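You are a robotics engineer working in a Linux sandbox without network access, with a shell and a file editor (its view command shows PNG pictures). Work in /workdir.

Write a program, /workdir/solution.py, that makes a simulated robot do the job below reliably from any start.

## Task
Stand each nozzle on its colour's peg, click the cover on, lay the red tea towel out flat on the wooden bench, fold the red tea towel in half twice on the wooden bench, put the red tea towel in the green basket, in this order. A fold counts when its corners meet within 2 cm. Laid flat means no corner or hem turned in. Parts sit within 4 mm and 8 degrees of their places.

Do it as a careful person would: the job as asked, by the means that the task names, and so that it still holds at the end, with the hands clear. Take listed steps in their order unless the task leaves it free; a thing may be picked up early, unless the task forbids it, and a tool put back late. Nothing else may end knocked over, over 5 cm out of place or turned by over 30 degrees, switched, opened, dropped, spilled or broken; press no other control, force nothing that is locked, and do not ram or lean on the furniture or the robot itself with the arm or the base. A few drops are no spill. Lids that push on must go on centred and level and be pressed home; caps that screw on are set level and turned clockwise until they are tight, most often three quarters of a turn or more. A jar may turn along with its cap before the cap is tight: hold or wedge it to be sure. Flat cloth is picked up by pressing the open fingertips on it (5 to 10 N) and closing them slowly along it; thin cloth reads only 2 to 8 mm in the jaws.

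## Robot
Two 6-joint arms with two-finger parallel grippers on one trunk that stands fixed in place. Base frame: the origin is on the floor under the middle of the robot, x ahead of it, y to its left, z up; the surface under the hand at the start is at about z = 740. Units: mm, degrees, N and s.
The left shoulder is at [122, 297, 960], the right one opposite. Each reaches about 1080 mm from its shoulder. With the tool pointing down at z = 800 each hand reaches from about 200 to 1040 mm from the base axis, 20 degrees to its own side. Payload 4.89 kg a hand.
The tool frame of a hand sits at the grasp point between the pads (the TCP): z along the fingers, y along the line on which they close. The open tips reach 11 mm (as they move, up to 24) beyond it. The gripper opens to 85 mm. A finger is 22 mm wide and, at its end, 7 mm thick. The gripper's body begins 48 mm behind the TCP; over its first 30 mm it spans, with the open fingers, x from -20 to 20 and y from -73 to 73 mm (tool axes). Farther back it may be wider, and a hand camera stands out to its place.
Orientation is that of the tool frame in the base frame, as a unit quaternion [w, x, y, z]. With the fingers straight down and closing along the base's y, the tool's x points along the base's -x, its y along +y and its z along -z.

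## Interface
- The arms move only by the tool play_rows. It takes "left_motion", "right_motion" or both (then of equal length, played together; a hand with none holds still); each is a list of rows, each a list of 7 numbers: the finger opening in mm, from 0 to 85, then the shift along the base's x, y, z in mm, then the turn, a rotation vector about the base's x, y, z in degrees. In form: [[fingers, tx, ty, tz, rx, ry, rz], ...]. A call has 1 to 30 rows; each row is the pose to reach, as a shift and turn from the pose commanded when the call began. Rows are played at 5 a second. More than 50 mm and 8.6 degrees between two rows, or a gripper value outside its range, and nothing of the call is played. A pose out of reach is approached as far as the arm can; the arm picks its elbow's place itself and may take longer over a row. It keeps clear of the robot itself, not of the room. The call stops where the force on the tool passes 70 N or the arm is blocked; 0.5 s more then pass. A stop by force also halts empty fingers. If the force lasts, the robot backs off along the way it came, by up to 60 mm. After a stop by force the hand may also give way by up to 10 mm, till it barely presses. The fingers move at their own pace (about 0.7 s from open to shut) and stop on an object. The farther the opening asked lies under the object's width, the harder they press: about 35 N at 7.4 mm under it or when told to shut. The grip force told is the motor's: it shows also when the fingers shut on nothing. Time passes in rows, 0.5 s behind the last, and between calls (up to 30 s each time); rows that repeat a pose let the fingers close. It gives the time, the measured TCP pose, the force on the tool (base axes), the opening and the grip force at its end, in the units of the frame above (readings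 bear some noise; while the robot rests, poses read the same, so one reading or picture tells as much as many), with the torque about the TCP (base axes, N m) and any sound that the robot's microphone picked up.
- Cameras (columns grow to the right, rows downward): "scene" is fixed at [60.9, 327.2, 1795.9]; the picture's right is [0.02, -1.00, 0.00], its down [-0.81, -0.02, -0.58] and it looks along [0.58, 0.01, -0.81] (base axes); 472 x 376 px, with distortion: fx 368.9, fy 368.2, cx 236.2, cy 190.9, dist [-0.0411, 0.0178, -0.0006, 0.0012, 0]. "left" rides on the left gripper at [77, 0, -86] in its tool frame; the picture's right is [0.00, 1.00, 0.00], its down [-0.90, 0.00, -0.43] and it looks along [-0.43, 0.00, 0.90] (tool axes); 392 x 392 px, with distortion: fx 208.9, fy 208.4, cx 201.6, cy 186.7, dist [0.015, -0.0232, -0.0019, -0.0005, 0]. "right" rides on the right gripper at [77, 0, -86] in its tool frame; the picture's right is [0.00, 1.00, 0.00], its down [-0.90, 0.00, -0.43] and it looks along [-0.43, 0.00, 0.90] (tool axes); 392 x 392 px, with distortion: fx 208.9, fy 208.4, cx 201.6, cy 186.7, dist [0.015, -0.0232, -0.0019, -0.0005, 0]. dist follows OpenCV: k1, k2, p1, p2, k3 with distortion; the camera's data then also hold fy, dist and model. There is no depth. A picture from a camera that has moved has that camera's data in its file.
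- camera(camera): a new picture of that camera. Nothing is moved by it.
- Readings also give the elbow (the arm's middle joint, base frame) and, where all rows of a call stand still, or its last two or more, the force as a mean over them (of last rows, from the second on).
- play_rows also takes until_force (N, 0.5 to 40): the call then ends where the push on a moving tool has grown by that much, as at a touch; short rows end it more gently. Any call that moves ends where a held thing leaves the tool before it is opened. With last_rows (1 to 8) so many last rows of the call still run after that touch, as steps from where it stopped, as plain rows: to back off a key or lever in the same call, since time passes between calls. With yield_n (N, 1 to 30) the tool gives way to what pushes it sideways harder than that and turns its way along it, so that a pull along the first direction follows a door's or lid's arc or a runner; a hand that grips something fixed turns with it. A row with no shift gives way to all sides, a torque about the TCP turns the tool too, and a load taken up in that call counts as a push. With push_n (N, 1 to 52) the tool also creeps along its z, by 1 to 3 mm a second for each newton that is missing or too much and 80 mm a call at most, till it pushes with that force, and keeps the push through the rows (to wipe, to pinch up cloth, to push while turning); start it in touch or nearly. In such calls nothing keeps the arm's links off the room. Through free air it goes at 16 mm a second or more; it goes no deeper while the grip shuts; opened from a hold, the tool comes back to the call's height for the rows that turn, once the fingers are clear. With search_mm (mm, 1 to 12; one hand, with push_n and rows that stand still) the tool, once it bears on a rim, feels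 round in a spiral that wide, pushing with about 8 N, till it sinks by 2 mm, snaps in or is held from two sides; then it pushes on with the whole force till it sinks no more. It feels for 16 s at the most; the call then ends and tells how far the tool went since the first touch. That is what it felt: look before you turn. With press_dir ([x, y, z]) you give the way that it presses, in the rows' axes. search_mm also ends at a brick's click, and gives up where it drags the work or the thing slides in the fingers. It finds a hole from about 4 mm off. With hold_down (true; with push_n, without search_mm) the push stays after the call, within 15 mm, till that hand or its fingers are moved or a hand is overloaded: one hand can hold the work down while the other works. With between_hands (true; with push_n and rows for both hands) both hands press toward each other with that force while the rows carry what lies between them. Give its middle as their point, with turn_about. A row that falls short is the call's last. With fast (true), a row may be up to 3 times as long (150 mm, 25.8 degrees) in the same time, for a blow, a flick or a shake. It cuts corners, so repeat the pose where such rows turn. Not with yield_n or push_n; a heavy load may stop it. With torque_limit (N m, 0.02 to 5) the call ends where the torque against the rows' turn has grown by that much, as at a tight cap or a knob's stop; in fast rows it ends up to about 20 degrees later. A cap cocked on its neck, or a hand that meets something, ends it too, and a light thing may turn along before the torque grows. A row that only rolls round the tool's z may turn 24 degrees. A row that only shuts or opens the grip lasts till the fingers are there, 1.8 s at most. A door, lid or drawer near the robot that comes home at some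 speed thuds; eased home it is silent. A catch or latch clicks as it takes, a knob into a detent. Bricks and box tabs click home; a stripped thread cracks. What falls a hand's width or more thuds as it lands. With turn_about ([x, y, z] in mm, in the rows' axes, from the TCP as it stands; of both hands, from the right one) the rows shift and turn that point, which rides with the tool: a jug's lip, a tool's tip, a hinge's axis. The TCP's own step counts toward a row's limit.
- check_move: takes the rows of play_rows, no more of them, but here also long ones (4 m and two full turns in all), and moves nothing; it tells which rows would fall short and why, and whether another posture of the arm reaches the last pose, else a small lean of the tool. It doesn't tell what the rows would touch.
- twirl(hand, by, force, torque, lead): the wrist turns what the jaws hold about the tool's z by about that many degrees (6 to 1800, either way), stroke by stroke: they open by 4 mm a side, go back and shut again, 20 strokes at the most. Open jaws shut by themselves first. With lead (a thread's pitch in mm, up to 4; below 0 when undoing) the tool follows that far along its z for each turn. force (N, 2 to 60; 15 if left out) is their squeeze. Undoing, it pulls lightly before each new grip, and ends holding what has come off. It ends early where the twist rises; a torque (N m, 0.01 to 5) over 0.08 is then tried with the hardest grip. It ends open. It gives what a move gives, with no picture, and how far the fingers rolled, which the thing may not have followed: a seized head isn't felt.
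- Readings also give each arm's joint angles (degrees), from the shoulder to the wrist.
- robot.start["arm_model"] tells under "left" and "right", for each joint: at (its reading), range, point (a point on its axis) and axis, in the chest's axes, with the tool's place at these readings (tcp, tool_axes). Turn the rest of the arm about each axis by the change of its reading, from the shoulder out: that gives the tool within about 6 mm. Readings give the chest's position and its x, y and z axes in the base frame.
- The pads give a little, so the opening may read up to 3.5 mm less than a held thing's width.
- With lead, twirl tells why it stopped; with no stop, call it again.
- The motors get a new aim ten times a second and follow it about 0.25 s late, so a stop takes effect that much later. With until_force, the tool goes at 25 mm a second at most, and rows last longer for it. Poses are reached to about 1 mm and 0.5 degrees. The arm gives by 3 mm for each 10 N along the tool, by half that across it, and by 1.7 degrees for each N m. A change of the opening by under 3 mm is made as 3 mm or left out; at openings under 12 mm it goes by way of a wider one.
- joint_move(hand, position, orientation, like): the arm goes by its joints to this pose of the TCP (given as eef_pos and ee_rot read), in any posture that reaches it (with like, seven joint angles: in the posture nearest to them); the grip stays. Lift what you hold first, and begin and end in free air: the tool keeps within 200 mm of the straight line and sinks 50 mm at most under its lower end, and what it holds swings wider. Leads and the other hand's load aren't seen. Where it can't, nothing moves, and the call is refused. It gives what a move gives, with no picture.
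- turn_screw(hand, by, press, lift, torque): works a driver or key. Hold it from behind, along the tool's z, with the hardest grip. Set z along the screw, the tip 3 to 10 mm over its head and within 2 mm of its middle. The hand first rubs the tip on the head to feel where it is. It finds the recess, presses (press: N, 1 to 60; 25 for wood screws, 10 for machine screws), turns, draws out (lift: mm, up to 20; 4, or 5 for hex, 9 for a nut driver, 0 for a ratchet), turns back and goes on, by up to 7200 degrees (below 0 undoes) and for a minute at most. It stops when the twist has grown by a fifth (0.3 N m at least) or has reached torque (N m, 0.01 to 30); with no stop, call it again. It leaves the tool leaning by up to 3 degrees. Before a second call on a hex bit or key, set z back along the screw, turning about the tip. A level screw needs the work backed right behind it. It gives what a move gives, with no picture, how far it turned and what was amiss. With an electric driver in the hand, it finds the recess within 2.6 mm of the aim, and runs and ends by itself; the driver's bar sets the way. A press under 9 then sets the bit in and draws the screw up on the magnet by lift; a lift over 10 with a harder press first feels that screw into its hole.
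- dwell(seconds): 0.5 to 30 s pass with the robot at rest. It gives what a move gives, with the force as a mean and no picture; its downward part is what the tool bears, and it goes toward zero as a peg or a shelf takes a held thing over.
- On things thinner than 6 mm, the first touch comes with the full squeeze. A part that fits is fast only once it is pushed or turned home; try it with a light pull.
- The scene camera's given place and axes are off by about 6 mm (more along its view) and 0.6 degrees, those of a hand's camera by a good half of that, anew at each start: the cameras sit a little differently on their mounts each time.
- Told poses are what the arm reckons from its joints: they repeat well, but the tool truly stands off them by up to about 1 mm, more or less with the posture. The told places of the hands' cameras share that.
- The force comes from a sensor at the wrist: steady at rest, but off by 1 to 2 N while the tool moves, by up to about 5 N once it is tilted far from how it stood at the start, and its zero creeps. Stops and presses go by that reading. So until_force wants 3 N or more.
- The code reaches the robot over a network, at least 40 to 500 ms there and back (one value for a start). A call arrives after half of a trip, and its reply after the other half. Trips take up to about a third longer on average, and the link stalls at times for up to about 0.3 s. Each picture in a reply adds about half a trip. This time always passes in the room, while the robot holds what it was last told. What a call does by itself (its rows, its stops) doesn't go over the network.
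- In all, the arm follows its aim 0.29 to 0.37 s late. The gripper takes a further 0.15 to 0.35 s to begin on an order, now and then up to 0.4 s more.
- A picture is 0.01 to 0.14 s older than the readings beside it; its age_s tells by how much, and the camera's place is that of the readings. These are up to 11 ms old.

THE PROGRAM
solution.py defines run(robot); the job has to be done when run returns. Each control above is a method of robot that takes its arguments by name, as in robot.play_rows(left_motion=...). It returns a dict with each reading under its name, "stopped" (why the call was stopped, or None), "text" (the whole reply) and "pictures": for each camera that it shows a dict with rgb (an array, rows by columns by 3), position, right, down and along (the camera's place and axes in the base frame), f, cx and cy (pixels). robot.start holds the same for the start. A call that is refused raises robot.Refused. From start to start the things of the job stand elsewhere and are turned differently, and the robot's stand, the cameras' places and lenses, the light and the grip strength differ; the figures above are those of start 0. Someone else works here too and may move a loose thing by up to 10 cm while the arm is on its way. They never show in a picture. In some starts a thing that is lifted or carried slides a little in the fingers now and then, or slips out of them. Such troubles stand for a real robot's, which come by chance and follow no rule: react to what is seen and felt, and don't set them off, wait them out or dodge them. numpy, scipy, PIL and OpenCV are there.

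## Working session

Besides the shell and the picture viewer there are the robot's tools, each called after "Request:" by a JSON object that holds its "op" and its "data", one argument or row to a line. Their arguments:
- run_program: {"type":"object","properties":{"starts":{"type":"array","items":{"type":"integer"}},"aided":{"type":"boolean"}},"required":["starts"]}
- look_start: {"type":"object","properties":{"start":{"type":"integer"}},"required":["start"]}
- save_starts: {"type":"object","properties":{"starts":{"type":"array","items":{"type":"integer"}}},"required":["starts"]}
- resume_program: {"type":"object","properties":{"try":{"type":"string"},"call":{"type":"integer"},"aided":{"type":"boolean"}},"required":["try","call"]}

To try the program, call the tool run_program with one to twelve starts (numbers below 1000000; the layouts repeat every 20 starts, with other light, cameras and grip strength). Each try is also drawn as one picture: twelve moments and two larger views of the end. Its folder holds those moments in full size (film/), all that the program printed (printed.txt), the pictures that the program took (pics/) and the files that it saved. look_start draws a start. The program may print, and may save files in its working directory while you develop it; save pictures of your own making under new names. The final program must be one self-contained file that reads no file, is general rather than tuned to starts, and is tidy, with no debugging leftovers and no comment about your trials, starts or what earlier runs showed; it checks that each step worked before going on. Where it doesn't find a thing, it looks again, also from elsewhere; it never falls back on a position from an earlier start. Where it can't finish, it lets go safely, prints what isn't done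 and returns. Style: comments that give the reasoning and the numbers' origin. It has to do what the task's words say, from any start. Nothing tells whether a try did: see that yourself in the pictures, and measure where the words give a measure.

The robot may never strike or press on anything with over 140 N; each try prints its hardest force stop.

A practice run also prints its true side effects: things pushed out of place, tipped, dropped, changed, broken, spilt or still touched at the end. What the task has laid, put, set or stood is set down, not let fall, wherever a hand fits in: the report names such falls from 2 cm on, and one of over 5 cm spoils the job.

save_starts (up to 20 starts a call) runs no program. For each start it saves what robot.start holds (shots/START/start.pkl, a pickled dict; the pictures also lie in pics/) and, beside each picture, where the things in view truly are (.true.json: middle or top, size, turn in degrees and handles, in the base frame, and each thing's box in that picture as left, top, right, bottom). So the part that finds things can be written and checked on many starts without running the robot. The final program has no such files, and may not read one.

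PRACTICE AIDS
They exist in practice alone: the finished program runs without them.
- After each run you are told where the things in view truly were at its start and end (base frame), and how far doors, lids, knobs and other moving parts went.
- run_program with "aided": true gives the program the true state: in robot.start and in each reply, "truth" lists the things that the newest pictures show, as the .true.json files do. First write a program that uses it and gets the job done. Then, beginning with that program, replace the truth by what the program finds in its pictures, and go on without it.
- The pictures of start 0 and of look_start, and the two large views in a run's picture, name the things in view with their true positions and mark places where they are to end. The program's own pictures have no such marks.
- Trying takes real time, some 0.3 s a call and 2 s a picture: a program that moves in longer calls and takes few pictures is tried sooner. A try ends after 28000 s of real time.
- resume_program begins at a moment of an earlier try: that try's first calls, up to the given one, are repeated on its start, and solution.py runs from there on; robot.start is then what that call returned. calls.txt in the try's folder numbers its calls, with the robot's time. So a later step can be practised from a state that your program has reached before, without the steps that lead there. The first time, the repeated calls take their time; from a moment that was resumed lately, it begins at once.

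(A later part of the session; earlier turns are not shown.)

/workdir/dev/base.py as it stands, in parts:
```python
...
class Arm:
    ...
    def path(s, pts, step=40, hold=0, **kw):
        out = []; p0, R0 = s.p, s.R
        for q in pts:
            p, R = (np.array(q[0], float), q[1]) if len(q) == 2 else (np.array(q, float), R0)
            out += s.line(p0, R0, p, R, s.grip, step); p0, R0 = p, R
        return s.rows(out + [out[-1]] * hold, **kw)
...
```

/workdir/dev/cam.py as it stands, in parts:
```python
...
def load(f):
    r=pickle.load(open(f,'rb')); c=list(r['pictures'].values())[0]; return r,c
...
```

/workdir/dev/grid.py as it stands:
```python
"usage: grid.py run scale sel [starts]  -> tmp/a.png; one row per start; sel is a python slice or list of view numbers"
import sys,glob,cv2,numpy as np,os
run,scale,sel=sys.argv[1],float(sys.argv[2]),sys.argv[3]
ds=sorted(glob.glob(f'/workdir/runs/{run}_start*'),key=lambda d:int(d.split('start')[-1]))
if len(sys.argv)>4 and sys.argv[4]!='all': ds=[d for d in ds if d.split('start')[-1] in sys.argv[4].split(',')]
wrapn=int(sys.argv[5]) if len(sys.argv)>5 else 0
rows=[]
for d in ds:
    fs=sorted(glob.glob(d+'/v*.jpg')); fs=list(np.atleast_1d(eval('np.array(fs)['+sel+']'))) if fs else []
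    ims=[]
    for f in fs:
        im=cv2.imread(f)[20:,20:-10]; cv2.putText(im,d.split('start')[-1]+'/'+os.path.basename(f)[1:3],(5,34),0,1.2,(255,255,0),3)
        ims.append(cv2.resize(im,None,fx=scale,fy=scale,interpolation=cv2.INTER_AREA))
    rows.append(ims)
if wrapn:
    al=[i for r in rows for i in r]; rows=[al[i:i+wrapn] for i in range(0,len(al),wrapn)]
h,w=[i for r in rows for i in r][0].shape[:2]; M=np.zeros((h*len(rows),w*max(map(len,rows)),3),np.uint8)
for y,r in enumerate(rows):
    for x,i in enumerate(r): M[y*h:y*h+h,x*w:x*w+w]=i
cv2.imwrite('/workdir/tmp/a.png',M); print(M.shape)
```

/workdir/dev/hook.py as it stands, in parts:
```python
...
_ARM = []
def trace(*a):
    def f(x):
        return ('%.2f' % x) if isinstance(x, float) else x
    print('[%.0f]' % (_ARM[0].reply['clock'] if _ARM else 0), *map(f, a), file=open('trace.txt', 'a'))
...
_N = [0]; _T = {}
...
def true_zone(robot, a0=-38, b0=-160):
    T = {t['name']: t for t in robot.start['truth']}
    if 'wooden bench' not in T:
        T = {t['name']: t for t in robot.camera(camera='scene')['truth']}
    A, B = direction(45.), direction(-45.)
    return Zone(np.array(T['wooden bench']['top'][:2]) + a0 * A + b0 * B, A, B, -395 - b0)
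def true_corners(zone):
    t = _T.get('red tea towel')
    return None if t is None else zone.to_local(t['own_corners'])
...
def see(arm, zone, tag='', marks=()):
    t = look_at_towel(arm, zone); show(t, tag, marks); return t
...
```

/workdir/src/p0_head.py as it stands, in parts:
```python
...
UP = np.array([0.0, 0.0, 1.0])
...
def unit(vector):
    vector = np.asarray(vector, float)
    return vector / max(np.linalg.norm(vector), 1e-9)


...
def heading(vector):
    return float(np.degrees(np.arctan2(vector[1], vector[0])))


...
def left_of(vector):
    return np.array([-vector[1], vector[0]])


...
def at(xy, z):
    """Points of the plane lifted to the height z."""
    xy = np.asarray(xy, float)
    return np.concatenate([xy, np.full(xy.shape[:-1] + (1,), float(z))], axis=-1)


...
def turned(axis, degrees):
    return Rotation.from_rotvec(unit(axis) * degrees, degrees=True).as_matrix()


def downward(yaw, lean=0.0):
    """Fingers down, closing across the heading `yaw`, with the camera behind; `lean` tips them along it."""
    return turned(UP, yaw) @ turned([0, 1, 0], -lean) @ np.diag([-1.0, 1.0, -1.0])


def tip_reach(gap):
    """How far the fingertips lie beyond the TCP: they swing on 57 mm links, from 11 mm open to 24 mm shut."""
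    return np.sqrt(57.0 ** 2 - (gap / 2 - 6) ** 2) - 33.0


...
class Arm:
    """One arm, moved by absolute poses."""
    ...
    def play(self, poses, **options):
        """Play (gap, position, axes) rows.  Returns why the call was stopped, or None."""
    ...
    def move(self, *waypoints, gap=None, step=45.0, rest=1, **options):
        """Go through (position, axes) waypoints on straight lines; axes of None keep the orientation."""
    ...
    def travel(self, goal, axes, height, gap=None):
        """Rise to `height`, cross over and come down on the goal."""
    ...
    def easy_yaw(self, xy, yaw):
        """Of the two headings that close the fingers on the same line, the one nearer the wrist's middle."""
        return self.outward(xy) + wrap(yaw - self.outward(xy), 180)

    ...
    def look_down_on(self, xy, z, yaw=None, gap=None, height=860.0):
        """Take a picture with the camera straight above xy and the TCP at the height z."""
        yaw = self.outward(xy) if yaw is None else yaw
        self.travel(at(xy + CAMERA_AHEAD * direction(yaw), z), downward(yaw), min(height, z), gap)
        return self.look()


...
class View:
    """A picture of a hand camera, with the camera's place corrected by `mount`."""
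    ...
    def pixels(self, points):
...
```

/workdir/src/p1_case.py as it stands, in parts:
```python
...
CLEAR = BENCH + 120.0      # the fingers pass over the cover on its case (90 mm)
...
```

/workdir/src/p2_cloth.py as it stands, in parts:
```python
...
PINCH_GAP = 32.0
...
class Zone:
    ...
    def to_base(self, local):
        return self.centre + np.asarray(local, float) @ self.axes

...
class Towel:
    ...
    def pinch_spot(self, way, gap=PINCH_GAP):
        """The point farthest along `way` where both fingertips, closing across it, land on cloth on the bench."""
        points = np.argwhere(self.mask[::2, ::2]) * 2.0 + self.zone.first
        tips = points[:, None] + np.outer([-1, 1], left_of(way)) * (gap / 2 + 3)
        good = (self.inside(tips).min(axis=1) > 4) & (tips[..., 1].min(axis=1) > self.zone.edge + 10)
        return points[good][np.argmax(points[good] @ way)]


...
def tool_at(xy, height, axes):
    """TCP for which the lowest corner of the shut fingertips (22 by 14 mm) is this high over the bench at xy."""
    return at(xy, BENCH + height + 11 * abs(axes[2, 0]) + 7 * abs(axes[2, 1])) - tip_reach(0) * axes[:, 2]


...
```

```bash
cd /workdir; cat dev/mk.sh; cat > dev/f0.py <<'E'

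def scene_shot(arm, zone, tag):
    p = arm.robot.camera(camera='scene')['pictures']['scene']
    v = View(p, np.zeros(6)); u, w = v.pixels(at(zone.centre, 780)).astype(int)
    o = cv2.resize(p['rgb'][max(w - 75, 0):w + 75, max(u - 85, 0):u + 85, ::-1], (680, 600), interpolation=cv2.INTER_CUBIC)
    cv2.putText(o, tag, (28, 590), 0, 1.1, (0, 255, 255), 2)
    cv2.imwrite('v%02d.jpg' % _N[0], o); _N[0] += 1

def pinch_axes(arm, xy, axes, gap=PINCH_GAP, force=7):
    start = tool_at(xy, 8, axes) + (tip_reach(0) - tip_reach(gap)) * axes[:, 2]
    arm.travel(start, axes, CLEAR + 20, gap)
    gaps = [gap] * 4 + list(np.arange(gap - 7, 4, -7)) + [0] * 3
    arm.play([(opening, arm.commanded, axes) for opening in gaps], push_n=force, press_dir=[0, 0, -1])

def swing(arm, zone, spot, goal, a0, a1, H, end=8, shot=None, shape=(0, .15, .35, .55, .75, .9, 1), prof=(.15, .6, 1, 1, .7, .3, 0)):
    rv = Rotation.from_matrix(a1 @ a0.T).as_rotvec()
    pts = []
    for s, h in zip(shape, prof):
        ax = Rotation.from_rotvec(rv * min(1, s / 0.8)).as_matrix() @ a0
        pts.append((tool_at(zone.to_base(spot + (goal - spot) * s), end + (H - end) * h, ax), ax))
    st = arm.move(*pts, step=20, rest=1)
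    trace('swing', st, arm.gap, arm.position - pts[-1][0])
    if shot: scene_shot(arm, zone, shot)

def release(arm, gap=PINCH_GAP, back=0):
    here, axes = arm.commanded, arm.axes
    arm.play([(gap, here, axes)] * 4 + [(gap, here - axes[:, 2] * back * k + rise * UP, axes) for k, rise in ((.5, 4), (1, 15), (1, 40), (1, 80))])

def corner_move(arm, zone, spot, goal, close, yawturn=0, pitch=0, pitch_dir=None, H=80, gap=PINCH_GAP, end=8, lean=0, force=7, rgap=PINCH_GAP, back=0, tag=''):
    """close: local direction the fingers close along"""
    xy = zone.to_base(spot)
    yaw = arm.easy_yaw(xy, heading(close @ zone.axes) + 90)
    a0 = downward(yaw, lean)
    pinch_axes(arm, xy, a0, gap, force)
    back_dir = (unit(spot - goal) if pitch_dir is None else unit(pitch_dir)) @ zone.axes
    a1 = turned(at(left_of(back_dir), 0), -pitch) @ downward(yaw + yawturn)
    swing(arm, zone, spot, goal, a0, a1, H, end, 'held')
    g = arm.gap
    release(arm, rgap, back)
    return see(arm, zone, '%s g%.1f' % (tag, g), [spot, goal])
def begin(robot):
    arm = Arm(robot, "left"); _ARM.append(arm); zone = true_zone(robot)
    return arm, zone
E
cat > dev/f1.py <<'E'
def run(robot):
    arm, zone = begin(robot)
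    t = see(arm, zone); c = true_corners(zone)
    # closing along the travel direction, near the corner
    t = corner_move(arm, zone, c[3] + [-22, 16], c[2] + [8, 16], np.array([1., 0]), pitch=45, tag='3-2')
    c = true_corners(zone)
    t = corner_move(arm, zone, t.pinch_spot(unit([1, 1])), c[1] + [8, -16], unit([1., -1]), yawturn=0, pitch=45, tag='0-1', lean=10)
E
cat > dev/mkf.sh <<'E'
mkf() { cat src/p0_head.py src/p1_case.py src/p2_cloth.py dev/hook.py dev/f0.py dev/$1.py > solution.py; }
E
source dev/mkf.sh; mkf f1
```

```text
mk () 
{ 
    cat src/p0_head.py src/p1_case.py src/p2_cloth.py dev/hook.py dev/$1.py > solution.py;
    python3 -m py_compile solution.py
}
```

Request:
{"op": "resume_program", "data": {
  "try": "014_start6",
  "call": 86,
  "aided": true
}}

```text
start 6: the program ran to its end; ended at 343 s after 16 calls; force stops 0; side effects: none; picture: runs/015_start6/film.png
truly, at the start (base frame, mm): red piping nozzle middle [477.0, 197.0, 766.0], turned -135.0 degrees; orange piping nozzle middle [368.0, 222.0, 766.0], turned -135.0 degrees; yellow piping nozzle middle [544.0, 130.0, 766.0], turned -135.0 degrees; green piping nozzle middle [410.0, 264.0, 766.0], turned -135.0 degrees; blue piping nozzle middle [502.0, 88.0, 766.0], turned -135.0 degrees; purple piping nozzle middle [435.0, 155.0, 766.0], turned -135.0 degrees; case cover middle [504.0, 334.0, 784.0], turned -135.0 degrees; red tea towel middle [741.0, 460.0, 759.0], its own corners [[838.0, 461.0, 741.0], [822.0, 387.0, 741.0], [622.0, 502.0, 741.0], [749.0, 606.0, 741.0]], 26% lying open; wooden bench top [890.0, 327.0, 740.0], turned -135.0 degrees; towel basket top [938.0, 671.0, 744.0], turned -139.0 degrees; nozzle case middle [614.0, 224.0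, 765.0], turned -135.0 degrees; nozzle tray middle [511.0, 231.0, 746.0], turned -135.0 degrees; nozzle leaflet middle [866.0, -12.0, 873.0], turned -133.0 degrees
truly, at the end (base frame, mm): red piping nozzle middle [480.0, 189.0, 766.0], turned -133.0 degrees; orange piping nozzle middle [370.0, 211.0, 766.0], turned -133.0 degrees; yellow piping nozzle middle [549.0, 124.0, 766.0], turned -133.0 degrees; green piping nozzle middle [411.0, 255.0, 766.0], turned -133.0 degrees; blue piping nozzle middle [508.0, 80.0, 766.0], turned -133.0 degrees; purple piping nozzle middle [439.0, 146.0, 766.0], turned -133.0 degrees; case cover middle [502.0, 316.0, 784.0], turned -131.0 degrees; red tea towel middle [689.0, 356.0, 747.0], its own corners [[823.0, 188.0, 756.0], [823.0, 178.0, 741.0], [485.0, 454.0, 746.0], [563.0, 452.0, 771.0]], 44% lying open; wooden bench top [890.0, 327.0, 740.0], turned -135.0 degrees; towel basket top [938.0, 671.0, 744.0], turned -139.0 degrees; nozzle leaflet middle [866.0, -12.0, 873.0], turned -133.0 degrees; nozzle case middle [616.0, 220.0, 765.0], turned -133.0 degrees; nozzle tray middle [513.0, 224.0, 746.0], turned -133.0 degrees
```

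```bash
cd /workdir; cat runs/015_start6/trace.txt; python3 dev/grid.py 015 0.6 : all 3
```

```text
[292] TOWEL  [[152, 214], [-139, 224], [-159, -204], [129, -217]] [6, 2, 10, 1] 0.97 10.00 1.02
[310] swing None 1.20 [-0.1  1.1  4. ]
[319] TOWEL 3-2 g1.2 [[158, 113], [-118, 216], [-158, -217], [-94, -158]] [5, 1, 7, 23] 0.66 36.00 0.68
[335] swing None 2.80 [-1.2  0.1 -0.8]
[342] TOWEL 0-1 g2.8 [[-108, 211], [-115, 218], [-159, -216], [-105, -160]] [16, 1, 6, 31] 0.44 38.00 0.44
(696, 1170, 3)
```

View /workdir/tmp/a.png

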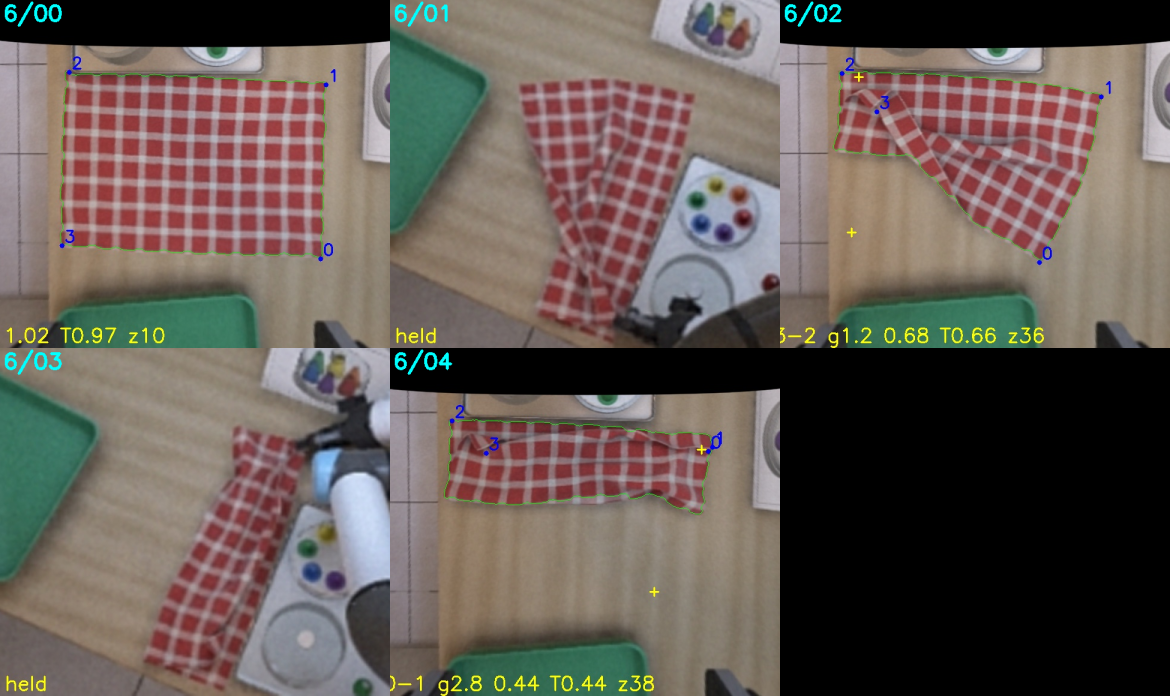

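```bash
cd /workdir; tail -2 runs/015_start6/calls.txt; cat > dev/f2.py <<'E'
def run(robot):
    arm, zone = begin(robot)
    for force, gap, spot in [(3, 32, (-105, 212-22)), (7, 32, (-90, 190)), (3, 20, (-30, -200)), (7, 20, (-60, 60)), (10, 50, (-60, -60))][2:] + [(2, 32, (-100, 190)), (7, 32, (-100, 190))]:
        spot = np.array(spot, float); xy = zone.to_base(spot)
        a0 = downward(heading(zone.axes[0]) - 45)
        pinch_axes(arm, xy, a0, gap, force)
        z0 = arm.position[2] - 740 - 24
        arm.move((tool_at(xy, 70, a0), a0), step=20)
        g = arm.gap; f = arm.force[2]
        rep = robot.camera(camera='scene'); w = [q for q in rep['truth'] if q['name'] == 'red tea towel'][0]
        trace('PINCH', force, gap, spot, 'z', z0, 'gap', g, 'f', f, [int(q[2] - 740) for q in w['own_corners']], w['top_z'] - 740)
        scene_shot(arm, zone, 'F%d G%d g%.1f' % (force, gap, g))
        arm.move((tool_at(xy, 8, a0), a0), step=20)
        release(arm)
        t = see(arm, zone, '', [spot])
E
source dev/mkf.sh; mkf f2
```

```text
101 342.1 s play_rows
102 342.3 s camera
```

Request:
{"op": "resume_program", "data": {
  "try": "015_start6",
  "call": 102,
  "aided": true
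}}

```text
start 6: the program ran to its end; ended at 437 s after 45 calls; force stops 0; side effects: none; picture: runs/016_start6/film.png
truly, at the start (base frame, mm): red piping nozzle middle [477.0, 197.0, 766.0], turned -135.0 degrees; orange piping nozzle middle [368.0, 222.0, 766.0], turned -135.0 degrees; yellow piping nozzle middle [544.0, 130.0, 766.0], turned -135.0 degrees; green piping nozzle middle [410.0, 264.0, 766.0], turned -135.0 degrees; blue piping nozzle middle [502.0, 88.0, 766.0], turned -135.0 degrees; purple piping nozzle middle [435.0, 155.0, 766.0], turned -135.0 degrees; case cover middle [504.0, 334.0, 784.0], turned -135.0 degrees; red tea towel middle [741.0, 460.0, 759.0], its own corners [[838.0, 461.0, 741.0], [822.0, 387.0, 741.0], [622.0, 502.0, 741.0], [749.0, 606.0, 741.0]], 26% lying open; wooden bench top [890.0, 327.0, 740.0], turned -135.0 degrees; towel basket top [938.0, 671.0, 744.0], turned -139.0 degrees; nozzle case middle [614.0, 224.0, 765.0], turned -135.0 degrees; nozzle tray middle [511.0, 231.0, 746.0], turned -135.0 degrees; nozzle leaflet middle [866.0, -12.0, 873.0], turned -133.0 degrees
truly, at the end (base frame, mm): red piping nozzle middle [480.0, 189.0, 766.0], turned -133.0 degrees; orange piping nozzle middle [370.0, 211.0, 766.0], turned -133.0 degrees; yellow piping nozzle middle [549.0, 124.0, 766.0], turned -133.0 degrees; green piping nozzle middle [411.0, 255.0, 766.0], turned -133.0 degrees; blue piping nozzle middle [508.0, 80.0, 766.0], turned -133.0 degrees; purple piping nozzle middle [439.0, 146.0, 766.0], turned -133.0 degrees; case cover middle [502.0, 316.0, 784.0], turned -131.0 degrees; red tea towel middle [692.0, 362.0, 747.0], its own corners [[748.0, 161.0, 743.0],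 [800.0, 175.0, 741.0], [503.0, 483.0, 746.0], [563.0, 458.0, 776.0]], 44% lying open; wooden bench top [890.0, 327.0, 740.0], turned -135.0 degrees; towel basket top [938.0, 671.0, 744.0], turned -139.0 degrees; nozzle leaflet middle [866.0, -12.0, 873.0], turned -133.0 degrees; nozzle case middle [616.0, 220.0, 765.0], turned -133.0 degrees; nozzle tray middle [513.0, 224.0, 746.0], turned -133.0 degrees
```

```bash
cd /workdir; cat runs/016_start6/trace.txt; python3 dev/grid.py 016 0.5 : all 4
```

```text
[351] PINCH 3 20 [ -30. -200.] z 2.70 gap 0.00 f -0.30 [14, 2, 8, 32] 38.00
[360] TOWEL  [[-161, 205], [-117, 212], [-145, -223], [-99, -168]] [14, 2, 8, 31] 0.46 38.00 0.46
[369] PINCH 7 20 [-60.  60.] z 1.70 gap 0.00 f -0.40 [12, 2, 7, 31] 37.00
[377] TOWEL  [[-156, 208], [-111, 209], [-145, -223], [-98, -167]] [9, 2, 7, 31] 0.47 37.00 0.46
[387] PINCH 10 50 [-60. -60.] z 2.10 gap 2.00 f -0.60 [8, 1, 7, 38] 84.00
[395] TOWEL  [[-164, 167], [-115, 189], [-125, -225], [-101, -165]] [7, 2, 7, 36] 0.42 47.00 0.43
[405] PINCH 2 32 [-100.  190.] z 2.50 gap 0.00 f -0.90 [10, 2, 7, 36] 46.00
[413] TOWEL  [[-172, 172], [-125, 197], [-125, -225], [-101, -164]] [10, 2, 7, 36] 0.42 46.00 0.43
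[427] PINCH 7 32 [-100.  190.] z 2.70 gap 0.00 f -0.40 [3, 1, 6, 36] 44.00
[436] TOWEL  [[-180, 177], [-133, 204], [-125, -224], [-101, -164]] [3, 1, 6, 36] 0.44 44.00 0.45
(870, 1300, 3)
```

View /workdir/tmp/a.png

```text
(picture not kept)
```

```bash
cd /workdir; cat > dev/f3.py <<'E'
def run(robot):
    arm, zone = begin(robot)
    out = []
    for q in [(-110, -170), (-70, -60), (-40, 140)]:
        v = arm.look_down_on(zone.to_base(q) - 25 * zone.axes[0], 830, heading(zone.axes[0]), gap=85, height=880)
        out.append(cv2.resize(v.rgb[:250, 40:350, ::-1], None, fx=2, fy=2, interpolation=cv2.INTER_CUBIC))
    cv2.imwrite('close.png', np.hstack(out))
E
source dev/mkf.sh; mkf f3
```

```text
(no output)
```

Request:
{"op": "resume_program", "data": {
  "try": "015_start6",
  "call": 102,
  "aided": true
}}

```text
start 6: the program ran to its end; ended at 350 s after 6 calls; force stops 0; side effects: none; picture: runs/017_start6/film.png
truly, at the start (base frame, mm): red piping nozzle middle [477.0, 197.0, 766.0], turned -135.0 degrees; orange piping nozzle middle [368.0, 222.0, 766.0], turned -135.0 degrees; yellow piping nozzle middle [544.0, 130.0, 766.0], turned -135.0 degrees; green piping nozzle middle [410.0, 264.0, 766.0], turned -135.0 degrees; blue piping nozzle middle [502.0, 88.0, 766.0], turned -135.0 degrees; purple piping nozzle middle [435.0, 155.0, 766.0], turned -135.0 degrees; case cover middle [504.0, 334.0, 784.0], turned -135.0 degrees; red tea towel middle [741.0, 460.0, 759.0], its own corners [[838.0, 461.0, 741.0], [822.0, 387.0, 741.0], [622.0, 502.0, 741.0], [749.0, 606.0, 741.0]], 26% lying open; wooden bench top [890.0, 327.0, 740.0], turned -135.0 degrees; towel basket top [938.0, 671.0, 744.0], turned -139.0 degrees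; nozzle case middle [614.0, 224.0, 765.0], turned -135.0 degrees; nozzle tray middle [511.0, 231.0, 746.0], turned -135.0 degrees; nozzle leaflet middle [866.0, -12.0, 873.0], turned -133.0 degrees
truly, at the end (base frame, mm): red piping nozzle middle [480.0, 189.0, 766.0], turned -133.0 degrees; orange piping nozzle middle [370.0, 211.0, 766.0], turned -133.0 degrees; yellow piping nozzle middle [549.0, 124.0, 766.0], turned -133.0 degrees; green piping nozzle middle [411.0, 255.0, 766.0], turned -133.0 degrees; blue piping nozzle middle [508.0, 80.0, 766.0], turned -133.0 degrees; purple piping nozzle middle [439.0, 146.0, 766.0], turned -133.0 degrees; case cover middle [502.0, 316.0, 784.0], turned -131.0 degrees; red tea towel middle [689.0, 356.0, 747.0], its own corners [[823.0, 188.0, 756.0], [823.0, 178.0, 741.0], [485.0, 454.0, 746.0], [563.0, 452.0, 771.0]], 44% lying open; wooden bench top [890.0, 327.0, 740.0], turned -135.0 degrees; towel basket top [938.0, 671.0, 744.0], turned -139.0 degrees; nozzle case middle [616.0, 220.0, 765.0], turned -133.0 degrees; nozzle leaflet middle [866.0, -12.0, 873.0], turned -133.0 degrees; green basket middle [938.0, 671.0, 760.0], turned -139.0 degrees; nozzle tray middle [513.0, 224.0, 746.0], turned -133.0 degrees
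```

View /workdir/runs/017_start6/close.png

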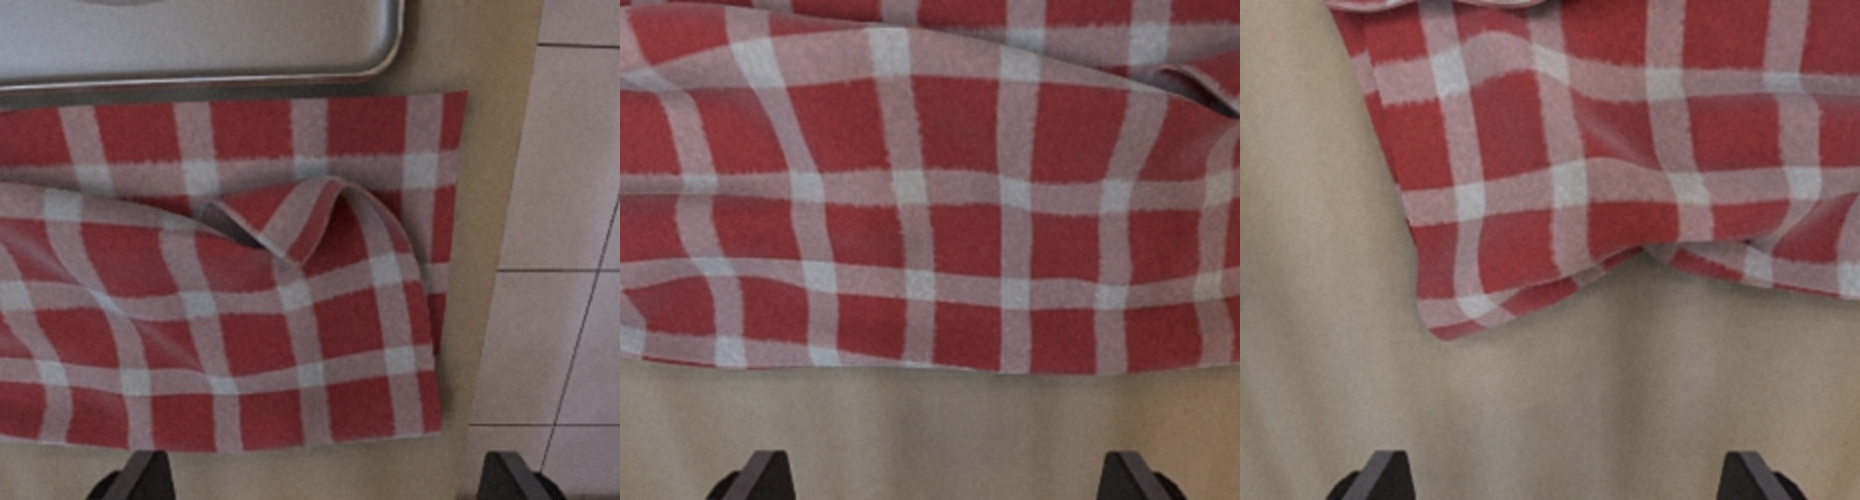

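```bash
cd /workdir; cat > dev/kin.py <<'E'
import pickle,numpy as np
from scipy.spatial.transform import Rotation as R
st=pickle.load(open('/workdir/shots/0/start.pkl','rb'))
M=st['arm_model']['left']
def fk(q,M=M,pts=False):
    T=np.eye(4); P=[]
    for i in range(len(M['axis'])):
        r=R.from_rotvec(np.array(M['axis'][i])*(q[i]-M['at'][i]),degrees=True).as_matrix(); p=np.array(M['point'][i],float)
        P.append(T[:3,:3]@p+T[:3,3]+[0,0,960])
        S=np.eye(4); S[:3,:3]=r; S[:3,3]=p-r@p; T=T@S
    p=T[:3,:3]@np.array(M['tcp'])+T[:3,3]+[0,0,960]; A=T[:3,:3]@np.array(M['tool_axes']).T
    return (p,A,np.array(P)) if pts else (p,A)
if __name__=='__main__':
    for k in M: print(k,np.round(M[k],2).tolist())
E
python3 dev/kin.py; python3 - <<'E'
import cv2,numpy as np,glob
ims=[cv2.imread(glob.glob(f'/workdir/shots/{s}/pics/*scene.png')[0]) for s in (0,1,2,11)]
cv2.imwrite('/workdir/tmp/a.png',np.hstack(ims))
E
```

```text
at [-26.77, -16.16, 0.0, 115.37, 99.23, 90.03, -26.81]
range [[-170.0, 170.0], [-95.0, 112.0], [0.0, 0.0], [2.0, 164.0], [-66.0, 273.0], [-170.0, 170.0], [-175.0, 175.0]]
point [[60.0, 420.0, 0.0], [122.2, 296.8, 0.0], [122.2, 296.8, 0.0], [-42.4, 360.5, 408.2], [303.0, 534.8, 345.5], [360.3, 421.4, 345.5], [449.5, 466.5, 245.5]]
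axis [[0.0, 0.0, -1.0], [-0.45, 0.89, 0.0], [0.0, 0.0, 0.0], [-0.45, 0.89, 0.0], [0.45, -0.89, 0.0], [0.89, 0.45, 0.0], [-0.0, -0.0, 1.0]]Traceback (most recent call last):
  File "/workdir/dev/kin.py", line 14, in <module>
    for k in M: print(k,np.round(M[k],2).tolist())
                        ~~~~~~~~^^^^^^^^
    return _wrapfunc(a, 'round', decimals=decimals, out=out)
    return _wrapit(obj, method, *args, **kwds)
    result = getattr(arr, method)(*args, **kwds)
numpy._core._exceptions._UFuncOutputCastingError: Cannot cast ufunc 'multiply' output from dtype('float64') to dtype('bool') with casting rule 'same_kind'
```

View /workdir/tmp/a.png

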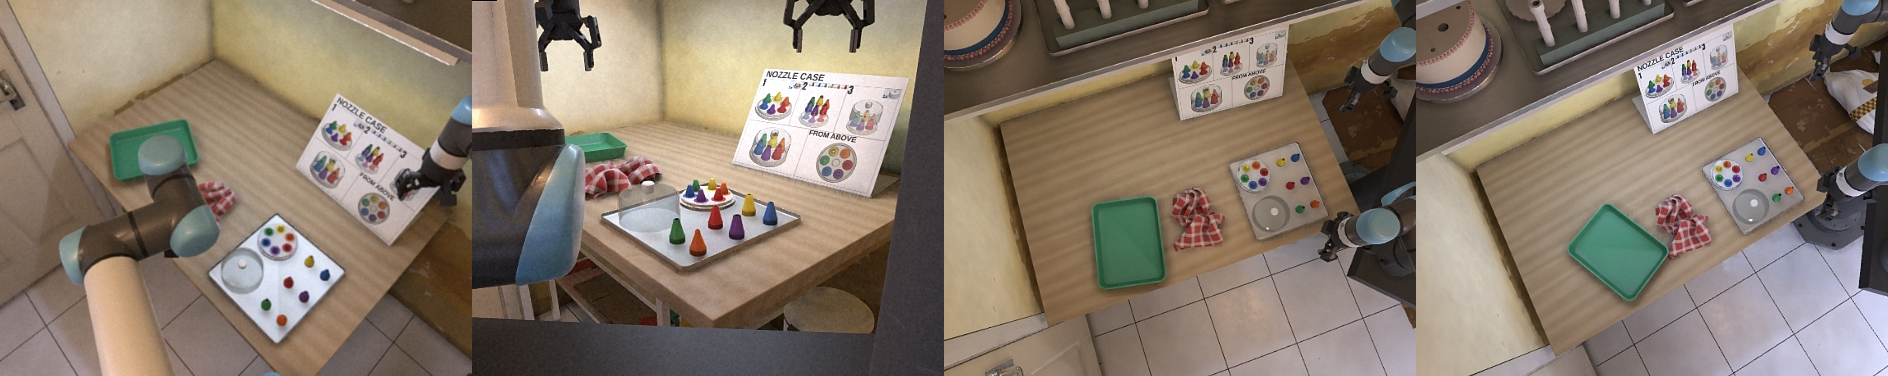

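```bash
cd /workdir; cat >> dev/kin.py <<'E'
from scipy.optimize import least_squares
def ik(p,A,q0):
    idx=[0,1,3,4,5,6]
    def full(x):
        q=np.zeros(7); q[idx]=x; return q
    def res(x):
        pp,AA=fk(full(x)); return np.r_[pp-p,R.from_matrix(AA@A.T).as_rotvec(degrees=True)*5,(x-q0[idx])*0.003]
    r=least_squares(res,q0[idx]); return full(r.x),np.linalg.norm(r.fun[:6])
E
sed -i 's/^if __name__.*$/if False:/' dev/kin.py
cat > tmp/k.py <<'E'
import sys; sys.path.insert(0,'/workdir/dev')
from kin import *
np.set_printoptions(precision=0,suppress=True,linewidth=200)
print({k:M[k] for k in M if k not in('at','range','point','axis')})
a=np.array([.7071,.7071,0]);b=np.array([.7071,-.7071,0]);U=np.array([0,0,1.])
rot=lambda ax,d:R.from_rotvec(np.array(ax,float)*d,degrees=True).as_matrix()
down=lambda yaw,lean=0:rot(U,yaw)@rot([0,1,0],-lean)@np.diag([-1.,1,-1])
for base in [(-521,-653),(-621,-553),(-471,-752)]:
    O=np.array([60,420,0])-base[0]*a-base[1]*b
    P=lambda A,B,z:O+A*a+B*b+z*U
    q=np.array(M['at']); p,A=fk(q)
    def go(p1,A1,tag):
        global q,p,A
        rv=R.from_matrix(A1@A.T).as_rotvec(); mx=0
        for s in np.linspace(0,1,13)[1:]:
            qn,e=ik(p+(p1-p)*s,R.from_rotvec(rv*s).as_matrix()@A,q); mx=max(mx,abs(qn-q).max()); q=qn
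        p,A=p1,A1; _,_,J=fk(q,pts=True)
        print(tag,q,'err%.0f maxstep%.0f'%(e,mx),[np.array([(j-O)@a,(j-O)@b,j[2]]) for j in J[[4,5,6]]])
    print(base)
    go(P(80,-420,950),down(20),'down')
    go(P(80,-470,850),down(20,90),'level')
    go(P(80,-470,800),down(-45,90),'yawed')
    go(P(80,-420,740),rot(b,90)@down(-45,90),'rolled')
    go(P(-40,-420,860),down(-45,90),'mid')
    go(P(-160,-420,750),rot(b,-90)@down(-45,90),'end')
    go(P(-110,-420,740),rot(b,-90)@down(-45,90),'2nd')
    go(P(-110,-330,900),rot(a,-30)@rot(b,-90)@down(-45,90),'2nd up')
    go(P(-110,-200,950),rot(a,-60)@rot(b,-90)@down(-45,90),'2nd up')
    go(P(-110,20,770),rot(a,-90)@rot(b,-90)@down(-45,90),'2nd end')
E
python3 tmp/k.py
```

```text
{'slides': [False, False, False, False, False, False, False], 'tcp': [449.6, 466.6, 103.5], 'tool_axes': [[-1.0, 0.0006, -0.0001], [0.0006, 1.0, 0.0006], [0.0001, 0.0005, -1.0]]}
(-521, -653)
down [-36.  24.   0.  90. 114.  90. -16.] err0 maxstep3 [array([   1., -561., 1192.]), array([ -19., -436., 1192.]), array([  80., -420., 1092.])]
level [-53.  65.   0. 118. 273.  57.  -0.] err0 maxstep15 [array([-157., -698.,  750.]), array([-139., -572.,  750.]), array([ -49., -530.,  850.])]
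yawed [-63.  78.   0.  76. 244. -18.   0.] err0 maxstep8 [array([  40., -833.,  700.]), array([  80., -712.,  700.]), array([  80., -612.,  800.])]
rolled [-59.  85.   0.  70. 246. -14. -90.] err0 maxstep7 [array([  50., -785.,  640.]), array([  80., -662.,  640.]), array([  80., -562.,  740.])]
mid [-62.  64.   0. 104. 258. -17.   0.] err0 maxstep7 [array([ -78., -783.,  760.]), array([ -40., -662.,  760.]), array([ -40., -562.,  860.])]
end [-68.  80.   0. 112. 282. -23.  90.] err0 maxstep8 [array([-210., -779.,  650.]), array([-160., -662.,  650.]), array([-160., -562.,  750.])]
2nd [-65.  80.   0. 104. 274. -20.  90.] err0 maxstep1 [array([-154., -781.,  640.]), array([-110., -662.,  640.]), array([-110., -562.,  740.])]
2nd up [-48.  63.   0. 128. 196. -30.   6.] err0 maxstep9 [array([-216., -661.,  770.]), array([-209., -535.,  770.]), array([-110., -453.,  829.])]
2nd up [-21.  63.   0. 112. 161. -63. -27.] err0 maxstep5 [array([-147., -477.,  763.]), array([-199., -361.,  763.]), array([-110., -271.,  827.])]
2nd end [  4. 112.   0.  21. 134. -90. -49.] err0 maxstep17 [array([ -80., -139.,  528.]), array([-176.,  -55.,  528.]), array([-110.,   20.,  628.])]
(-621, -553)
down [-45.  33.   0.  76. 109.  90. -25.] err0 maxstep6 [array([ -20., -547., 1192.]), array([ -20., -420., 1192.]), array([  80., -420., 1092.])]
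level [-63.  66.   0. 103. 259.  47.  -0.] err0 maxstep14 [array([-180., -693.,  750.]), array([-139., -572.,  750.]), array([ -49., -530.,  850.])]
yawed [-69.  88.   0.  46. 224. -24.   0.] err0 maxstep8 [array([  29., -829.,  700.]), array([  80., -712.,  700.]), array([  80., -612.,  800.])]
rolled [-65.  95.   0.  40. 226. -20. -90.] err0 maxstep7 [array([  37., -782.,  640.]), array([  80., -662.,  640.]), array([  80., -562.,  740.])]
mid [-69.  69.   0.  84. 243. -24.   0.] err0 maxstep7 [array([ -91., -778.,  760.]), array([ -40., -662.,  760.]), array([ -40., -562.,  860.])]
end [-75.  79.   0.  95. 265. -30.  90.] err0 maxstep7 [array([-223., -772.,  650.]), array([-160., -662.,  650.]), array([-160., -562.,  750.])]
2nd [-72.  82.   0.  86. 258. -27.  90.] err0 maxstep1 [array([-168., -775.,  640.]), array([-110., -662.,  640.]), array([-110., -562.,  740.])]
2nd up [-59.  66.   0. 112. 201. -33.  26.] err0 maxstep6 [array([-230., -641.,  741.]), array([-200., -518.,  741.]), array([-110., -453.,  829.])]
2nd up [-34.  65.   0. 106. 165. -61. -12.] err0 maxstep5 [array([-184., -464.,  751.]), array([-208., -339.,  751.]), array([-110., -271.,  827.])]
2nd end [ -7. 108.   0.  32. 140. -90. -38.] err0 maxstep12 [array([-110., -142.,  528.]), array([-189.,  -42.,  528.]), array([-110.,   20.,  628.])]
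(-471, -752)
down [-26.  24.   0.  90. 114.  90.  -6.] err0 maxstep3 [array([  27., -573., 1192.]), array([ -15., -453., 1192.]), array([  80., -420., 1092.])]
level [-37.  65.   0. 120. 275.  73.  -0.] err0 maxstep15 [array([-122., -698.,  750.]), array([-139., -572.,  750.]), array([ -49., -530.,  850.])]
yawed [-55.  75.   0.  86. 251. -10.   0.] err0 maxstep9 [array([  58., -837.,  700.]), array([  80., -712.,  700.]), array([  80., -612.,  800.])]
rolled [-50.  83.   0.  79. 252.  -5. -90.] err0 maxstep7 [array([  70., -789.,  640.]), array([  80., -662.,  640.]), array([  80., -562.,  740.])]
mid [-51.  63.   0. 111. 264.  -6.   0.] err0 maxstep7 [array([ -53., -788.,  760.]), array([ -40., -662.,  760.]), array([ -40., -562.,  860.])]
end [-53.  82.   0. 117. 289.  -8.  90.] err0 maxstep8 [array([-179., -788.,  650.]), array([-160., -662.,  650.]), array([-160., -562.,  750.])]
2nd [-52.  81.   0. 110. 281.  -7.  90.] err0 maxstep1 [array([-126., -788.,  640.]), array([-110., -662.,  640.]), array([-110., -562.,  740.])]
2nd up [-33.  55.   0. 132. 167. -32. -23.] err0 maxstep25 [array([-176., -683.,  812.]), array([-202., -559.,  812.]), array([-110., -453.,  829.])]
2nd up [ -9.  62.   0. 107. 150. -66. -40.] err0 maxstep3 [array([-111., -479.,  773.]), array([-186., -377.,  773.]), array([-110., -271.,  827.])]
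2nd end [ 11. 120.   0.   0. 116. -89. -56.] err30 maxstep27 [array([ -78., -167.,  547.]), array([-182.,  -95.,  547.]), array([-123.,   -7.,  640.])]
```

```bash
cd /workdir; cat > tmp/k.py <<'E'
import sys; sys.path.insert(0,'/workdir/dev')
from kin import *
np.set_printoptions(precision=0,suppress=True,linewidth=200)
a=np.array([.7071,.7071,0]);b=np.array([.7071,-.7071,0]);U=np.array([0,0,1.])
rot=lambda ax,d:R.from_rotvec(np.array(ax,float)*d,degrees=True).as_matrix()
down=lambda yaw,lean=0:rot(U,yaw)@rot([0,1,0],-lean)@np.diag([-1.,1,-1])
# pitch: 0 level .. 90 down; roll 0: camera on the -a side
side=lambda pitch,roll: rot(a,pitch-90)@down(45)@rot(U,roll)
print(side(0,0)@[0,0,1],side(0,0)@[1,0,0],side(0,90)@[1,0,0])
for base in [(-521,-653),(-621,-553),(-471,-752),(-621,-703)]:
    O=np.array([60,420,0])-base[0]*a-base[1]*b
    P=lambda A,B,z:O+A*a+B*b+z*U
    q=np.array(M['at']); p,A=fk(q)
    def go(p1,A1,tag):
        global q,p,A
        rv=R.from_matrix(A1@A.T).as_rotvec(); mx=0
        for s in np.linspace(0,1,13)[1:]:
            qn,e=ik(p+(p1-p)*s,R.from_rotvec(rv*s).as_matrix()@A,q); mx=max(mx,abs(qn-q).max()); q=qn
        p,A=p1,A1; _,_,J=fk(q,pts=True)
        print(tag,q,'err%.0f maxstep%.0f'%(e,mx),[np.array([(j-O)@a,(j-O)@b,j[2]]) for j in J[[4,5]]])
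    print(base)
    go(P(80,-440,900),side(90,0),'down')
    go(P(80,-420,740),side(15,0),'level')
    go(P(-40,-420,860),side(15,90),'mid')
    go(P(-160,-420,750),side(15,180),'end')
    go(P(-40,-420,860),side(15,90),'mid')
    go(P(-110,-420,740),side(15,0),'2nd')
    go(P(-110,-200,900),side(60,0),'2nd up')
    go(P(-110,20,770),side(90,0),'2nd end')
    go(P(-110,20,770),side(110,0),'2nd end')
E
python3 tmp/k.py
```

```text
[ 1. -1. -0.] [-1. -1.  0.] [-0.  0. -1.]
(-521, -653)
down [-38.  26.   0.  95. 121.  90.   7.] err0 maxstep4 [array([  -3., -579., 1142.]), array([ -19., -453., 1142.])]
level [-58.  52.   0. 102. 114.  20. -42.] err0 maxstep11 [array([ -23., -760.,  867.]), array([   5., -637.,  867.])]
mid [ -61.   28.    0.  122.  104.   22. -138.] err0 maxstep8 [array([-142., -756.,  995.]), array([-106., -634.,  995.])]
end [ -67.   40.    0.  139.  125.   26. -237.] err0 maxstep8 [array([-261., -750.,  894.]), array([-214., -632.,  894.])]
mid [ -61.   28.    0.  122.  104.   22. -138.] err0 maxstep8 [array([-142., -756.,  995.]), array([-106., -634.,  995.])]
2nd [-64.  43.   0. 132. 124.  24. -53.] err0 maxstep7 [array([-211., -753.,  880.]), array([-170., -633.,  880.])]
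2nd up [-21.  19.   0. 116. 148.  63.  27.] err0 maxstep12 [array([-147., -477., 1087.]), array([-199., -361., 1087.])]
2nd end [  4.  53.   0.  68. 121.  90.  49.] err0 maxstep6 [array([ -80., -139., 1012.]), array([-176.,  -55., 1012.])]
2nd end [  8.  64.   0.  44.  92. 102.  54.] err0 maxstep3 [array([ -68.,  -51., 1025.]), array([-169.,   27., 1025.])]
(-621, -553)
down [-47.  35.   0.  80. 115.  90.  -2.] err0 maxstep5 [array([ -24., -564., 1142.]), array([ -20., -437., 1142.])]
level [-64.  60.   0.  78.  87.  24. -53.] err0 maxstep11 [array([ -21., -753.,  880.]), array([  20., -633.,  880.])]
mid [ -68.   37.    0.  101.   83.   27. -149.] err0 maxstep8 [array([-142., -749., 1005.]), array([ -92., -632., 1005.])]
end [ -74.   42.    0.  120.  102.   32. -245.] err0 maxstep8 [array([-264., -742.,  900.]), array([-202., -630.,  900.])]
mid [ -68.   37.    0.  101.   83.   27. -149.] err0 maxstep8 [array([-142., -749., 1005.]), array([ -92., -632., 1005.])]
2nd [-71.  46.   0. 112. 100.  30. -62.] err0 maxstep7 [array([-213., -745.,  888.]), array([-157., -631.,  888.])]
2nd up [-34.  21.   0. 110. 137.  61.  12.] err0 maxstep8 [array([-184., -464., 1099.]), array([-208., -339., 1099.])]
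2nd end [ -7.  51.   0.  73. 124.  90.  38.] err0 maxstep5 [array([-110., -142., 1012.]), array([-189.,  -42., 1012.])]
2nd end [ -2.  59.   0.  55. 100. 105.  45.] err0 maxstep2 [array([ -95.,  -56., 1021.]), array([-181.,   37., 1021.])]
(-471, -752)
down [-28.  25.   0.  96. 121.  90.  17.] err0 maxstep4 [array([  22., -591., 1142.]), array([ -15., -470., 1142.])]
level [-49.  55.   0. 111. 152.  15. -14.] err0 maxstep6 [array([ -25., -774.,  826.]), array([ -17., -647.,  826.])]
mid [ -50.   30.    0.  133.  146.   16. -108.] err0 maxstep8 [array([-146., -772.,  953.]), array([-135., -646.,  952.])]
end [ -52.   52.    0.  147.  175.   16. -205.] err0 maxstep8 [array([-266., -769.,  853.]), array([-251., -643.,  853.])]
mid [ -50.   30.    0.  133.  146.   16. -108.] err0 maxstep8 [array([-146., -772.,  953.]), array([-135., -646.,  952.])]
2nd [-51.  52.   0. 140. 171.  16. -21.] err0 maxstep7 [array([-216., -771.,  838.]), array([-203., -644.,  838.])]
2nd up [ -9.  24.   0. 111. 153.  66.  40.] err0 maxstep15 [array([-111., -479., 1077.]), array([-186., -377., 1077.])]
2nd end [ 11.  63.   0.  49. 112.  90.  56.] err0 maxstep8 [array([ -61., -134., 1012.]), array([-166.,  -63., 1012.])]
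2nd end [ 14.  85.   0.   0.  69. 100.  60.] err6 maxstep13 [array([ -55.,  -52., 1026.]), array([-163.,   14., 1026.])]
(-621, -703)
down [-35.  40.   0.  72. 112.  90.  10.] err0 maxstep6 [array([   4., -583., 1142.]), array([ -18., -458., 1142.])]
level [-52.  61.   0.  84. 120.  17. -25.] err0 maxstep8 [array([ -26., -769.,  844.]), array([ -10., -643.,  844.])]
mid [ -53.   38.    0.  108.  117.   17. -120.] err0 maxstep8 [array([-145., -767.,  971.]), array([-127., -641.,  971.])]
end [ -56.   46.    0.  126.  137.   18. -216.] err0 maxstep8 [array([-264., -763.,  870.]), array([-241., -639.,  870.])]
mid [ -53.   38.    0.  108.  117.   17. -120.] err0 maxstep8 [array([-145., -767.,  971.]), array([-127., -641.,  971.])]
2nd [-55.  49.   0. 118. 135.  18. -33.] err0 maxstep7 [array([-215., -765.,  856.]), array([-194., -640.,  856.])]
2nd up [-20.  31.   0.  97. 141.  63.  28.] err0 maxstep12 [array([-145., -477., 1086.]), array([-198., -361., 1086.])]
2nd end [  1.  69.   0.  36. 105.  90.  46.] err0 maxstep9 [array([ -88., -140., 1012.]), array([-179.,  -52., 1012.])]
2nd end [  4.  86.   0.   0.  74. 103.  50.] err25 maxstep11 [array([ -95.,  -81., 1020.]), array([-192.,    2., 1020.])]
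```

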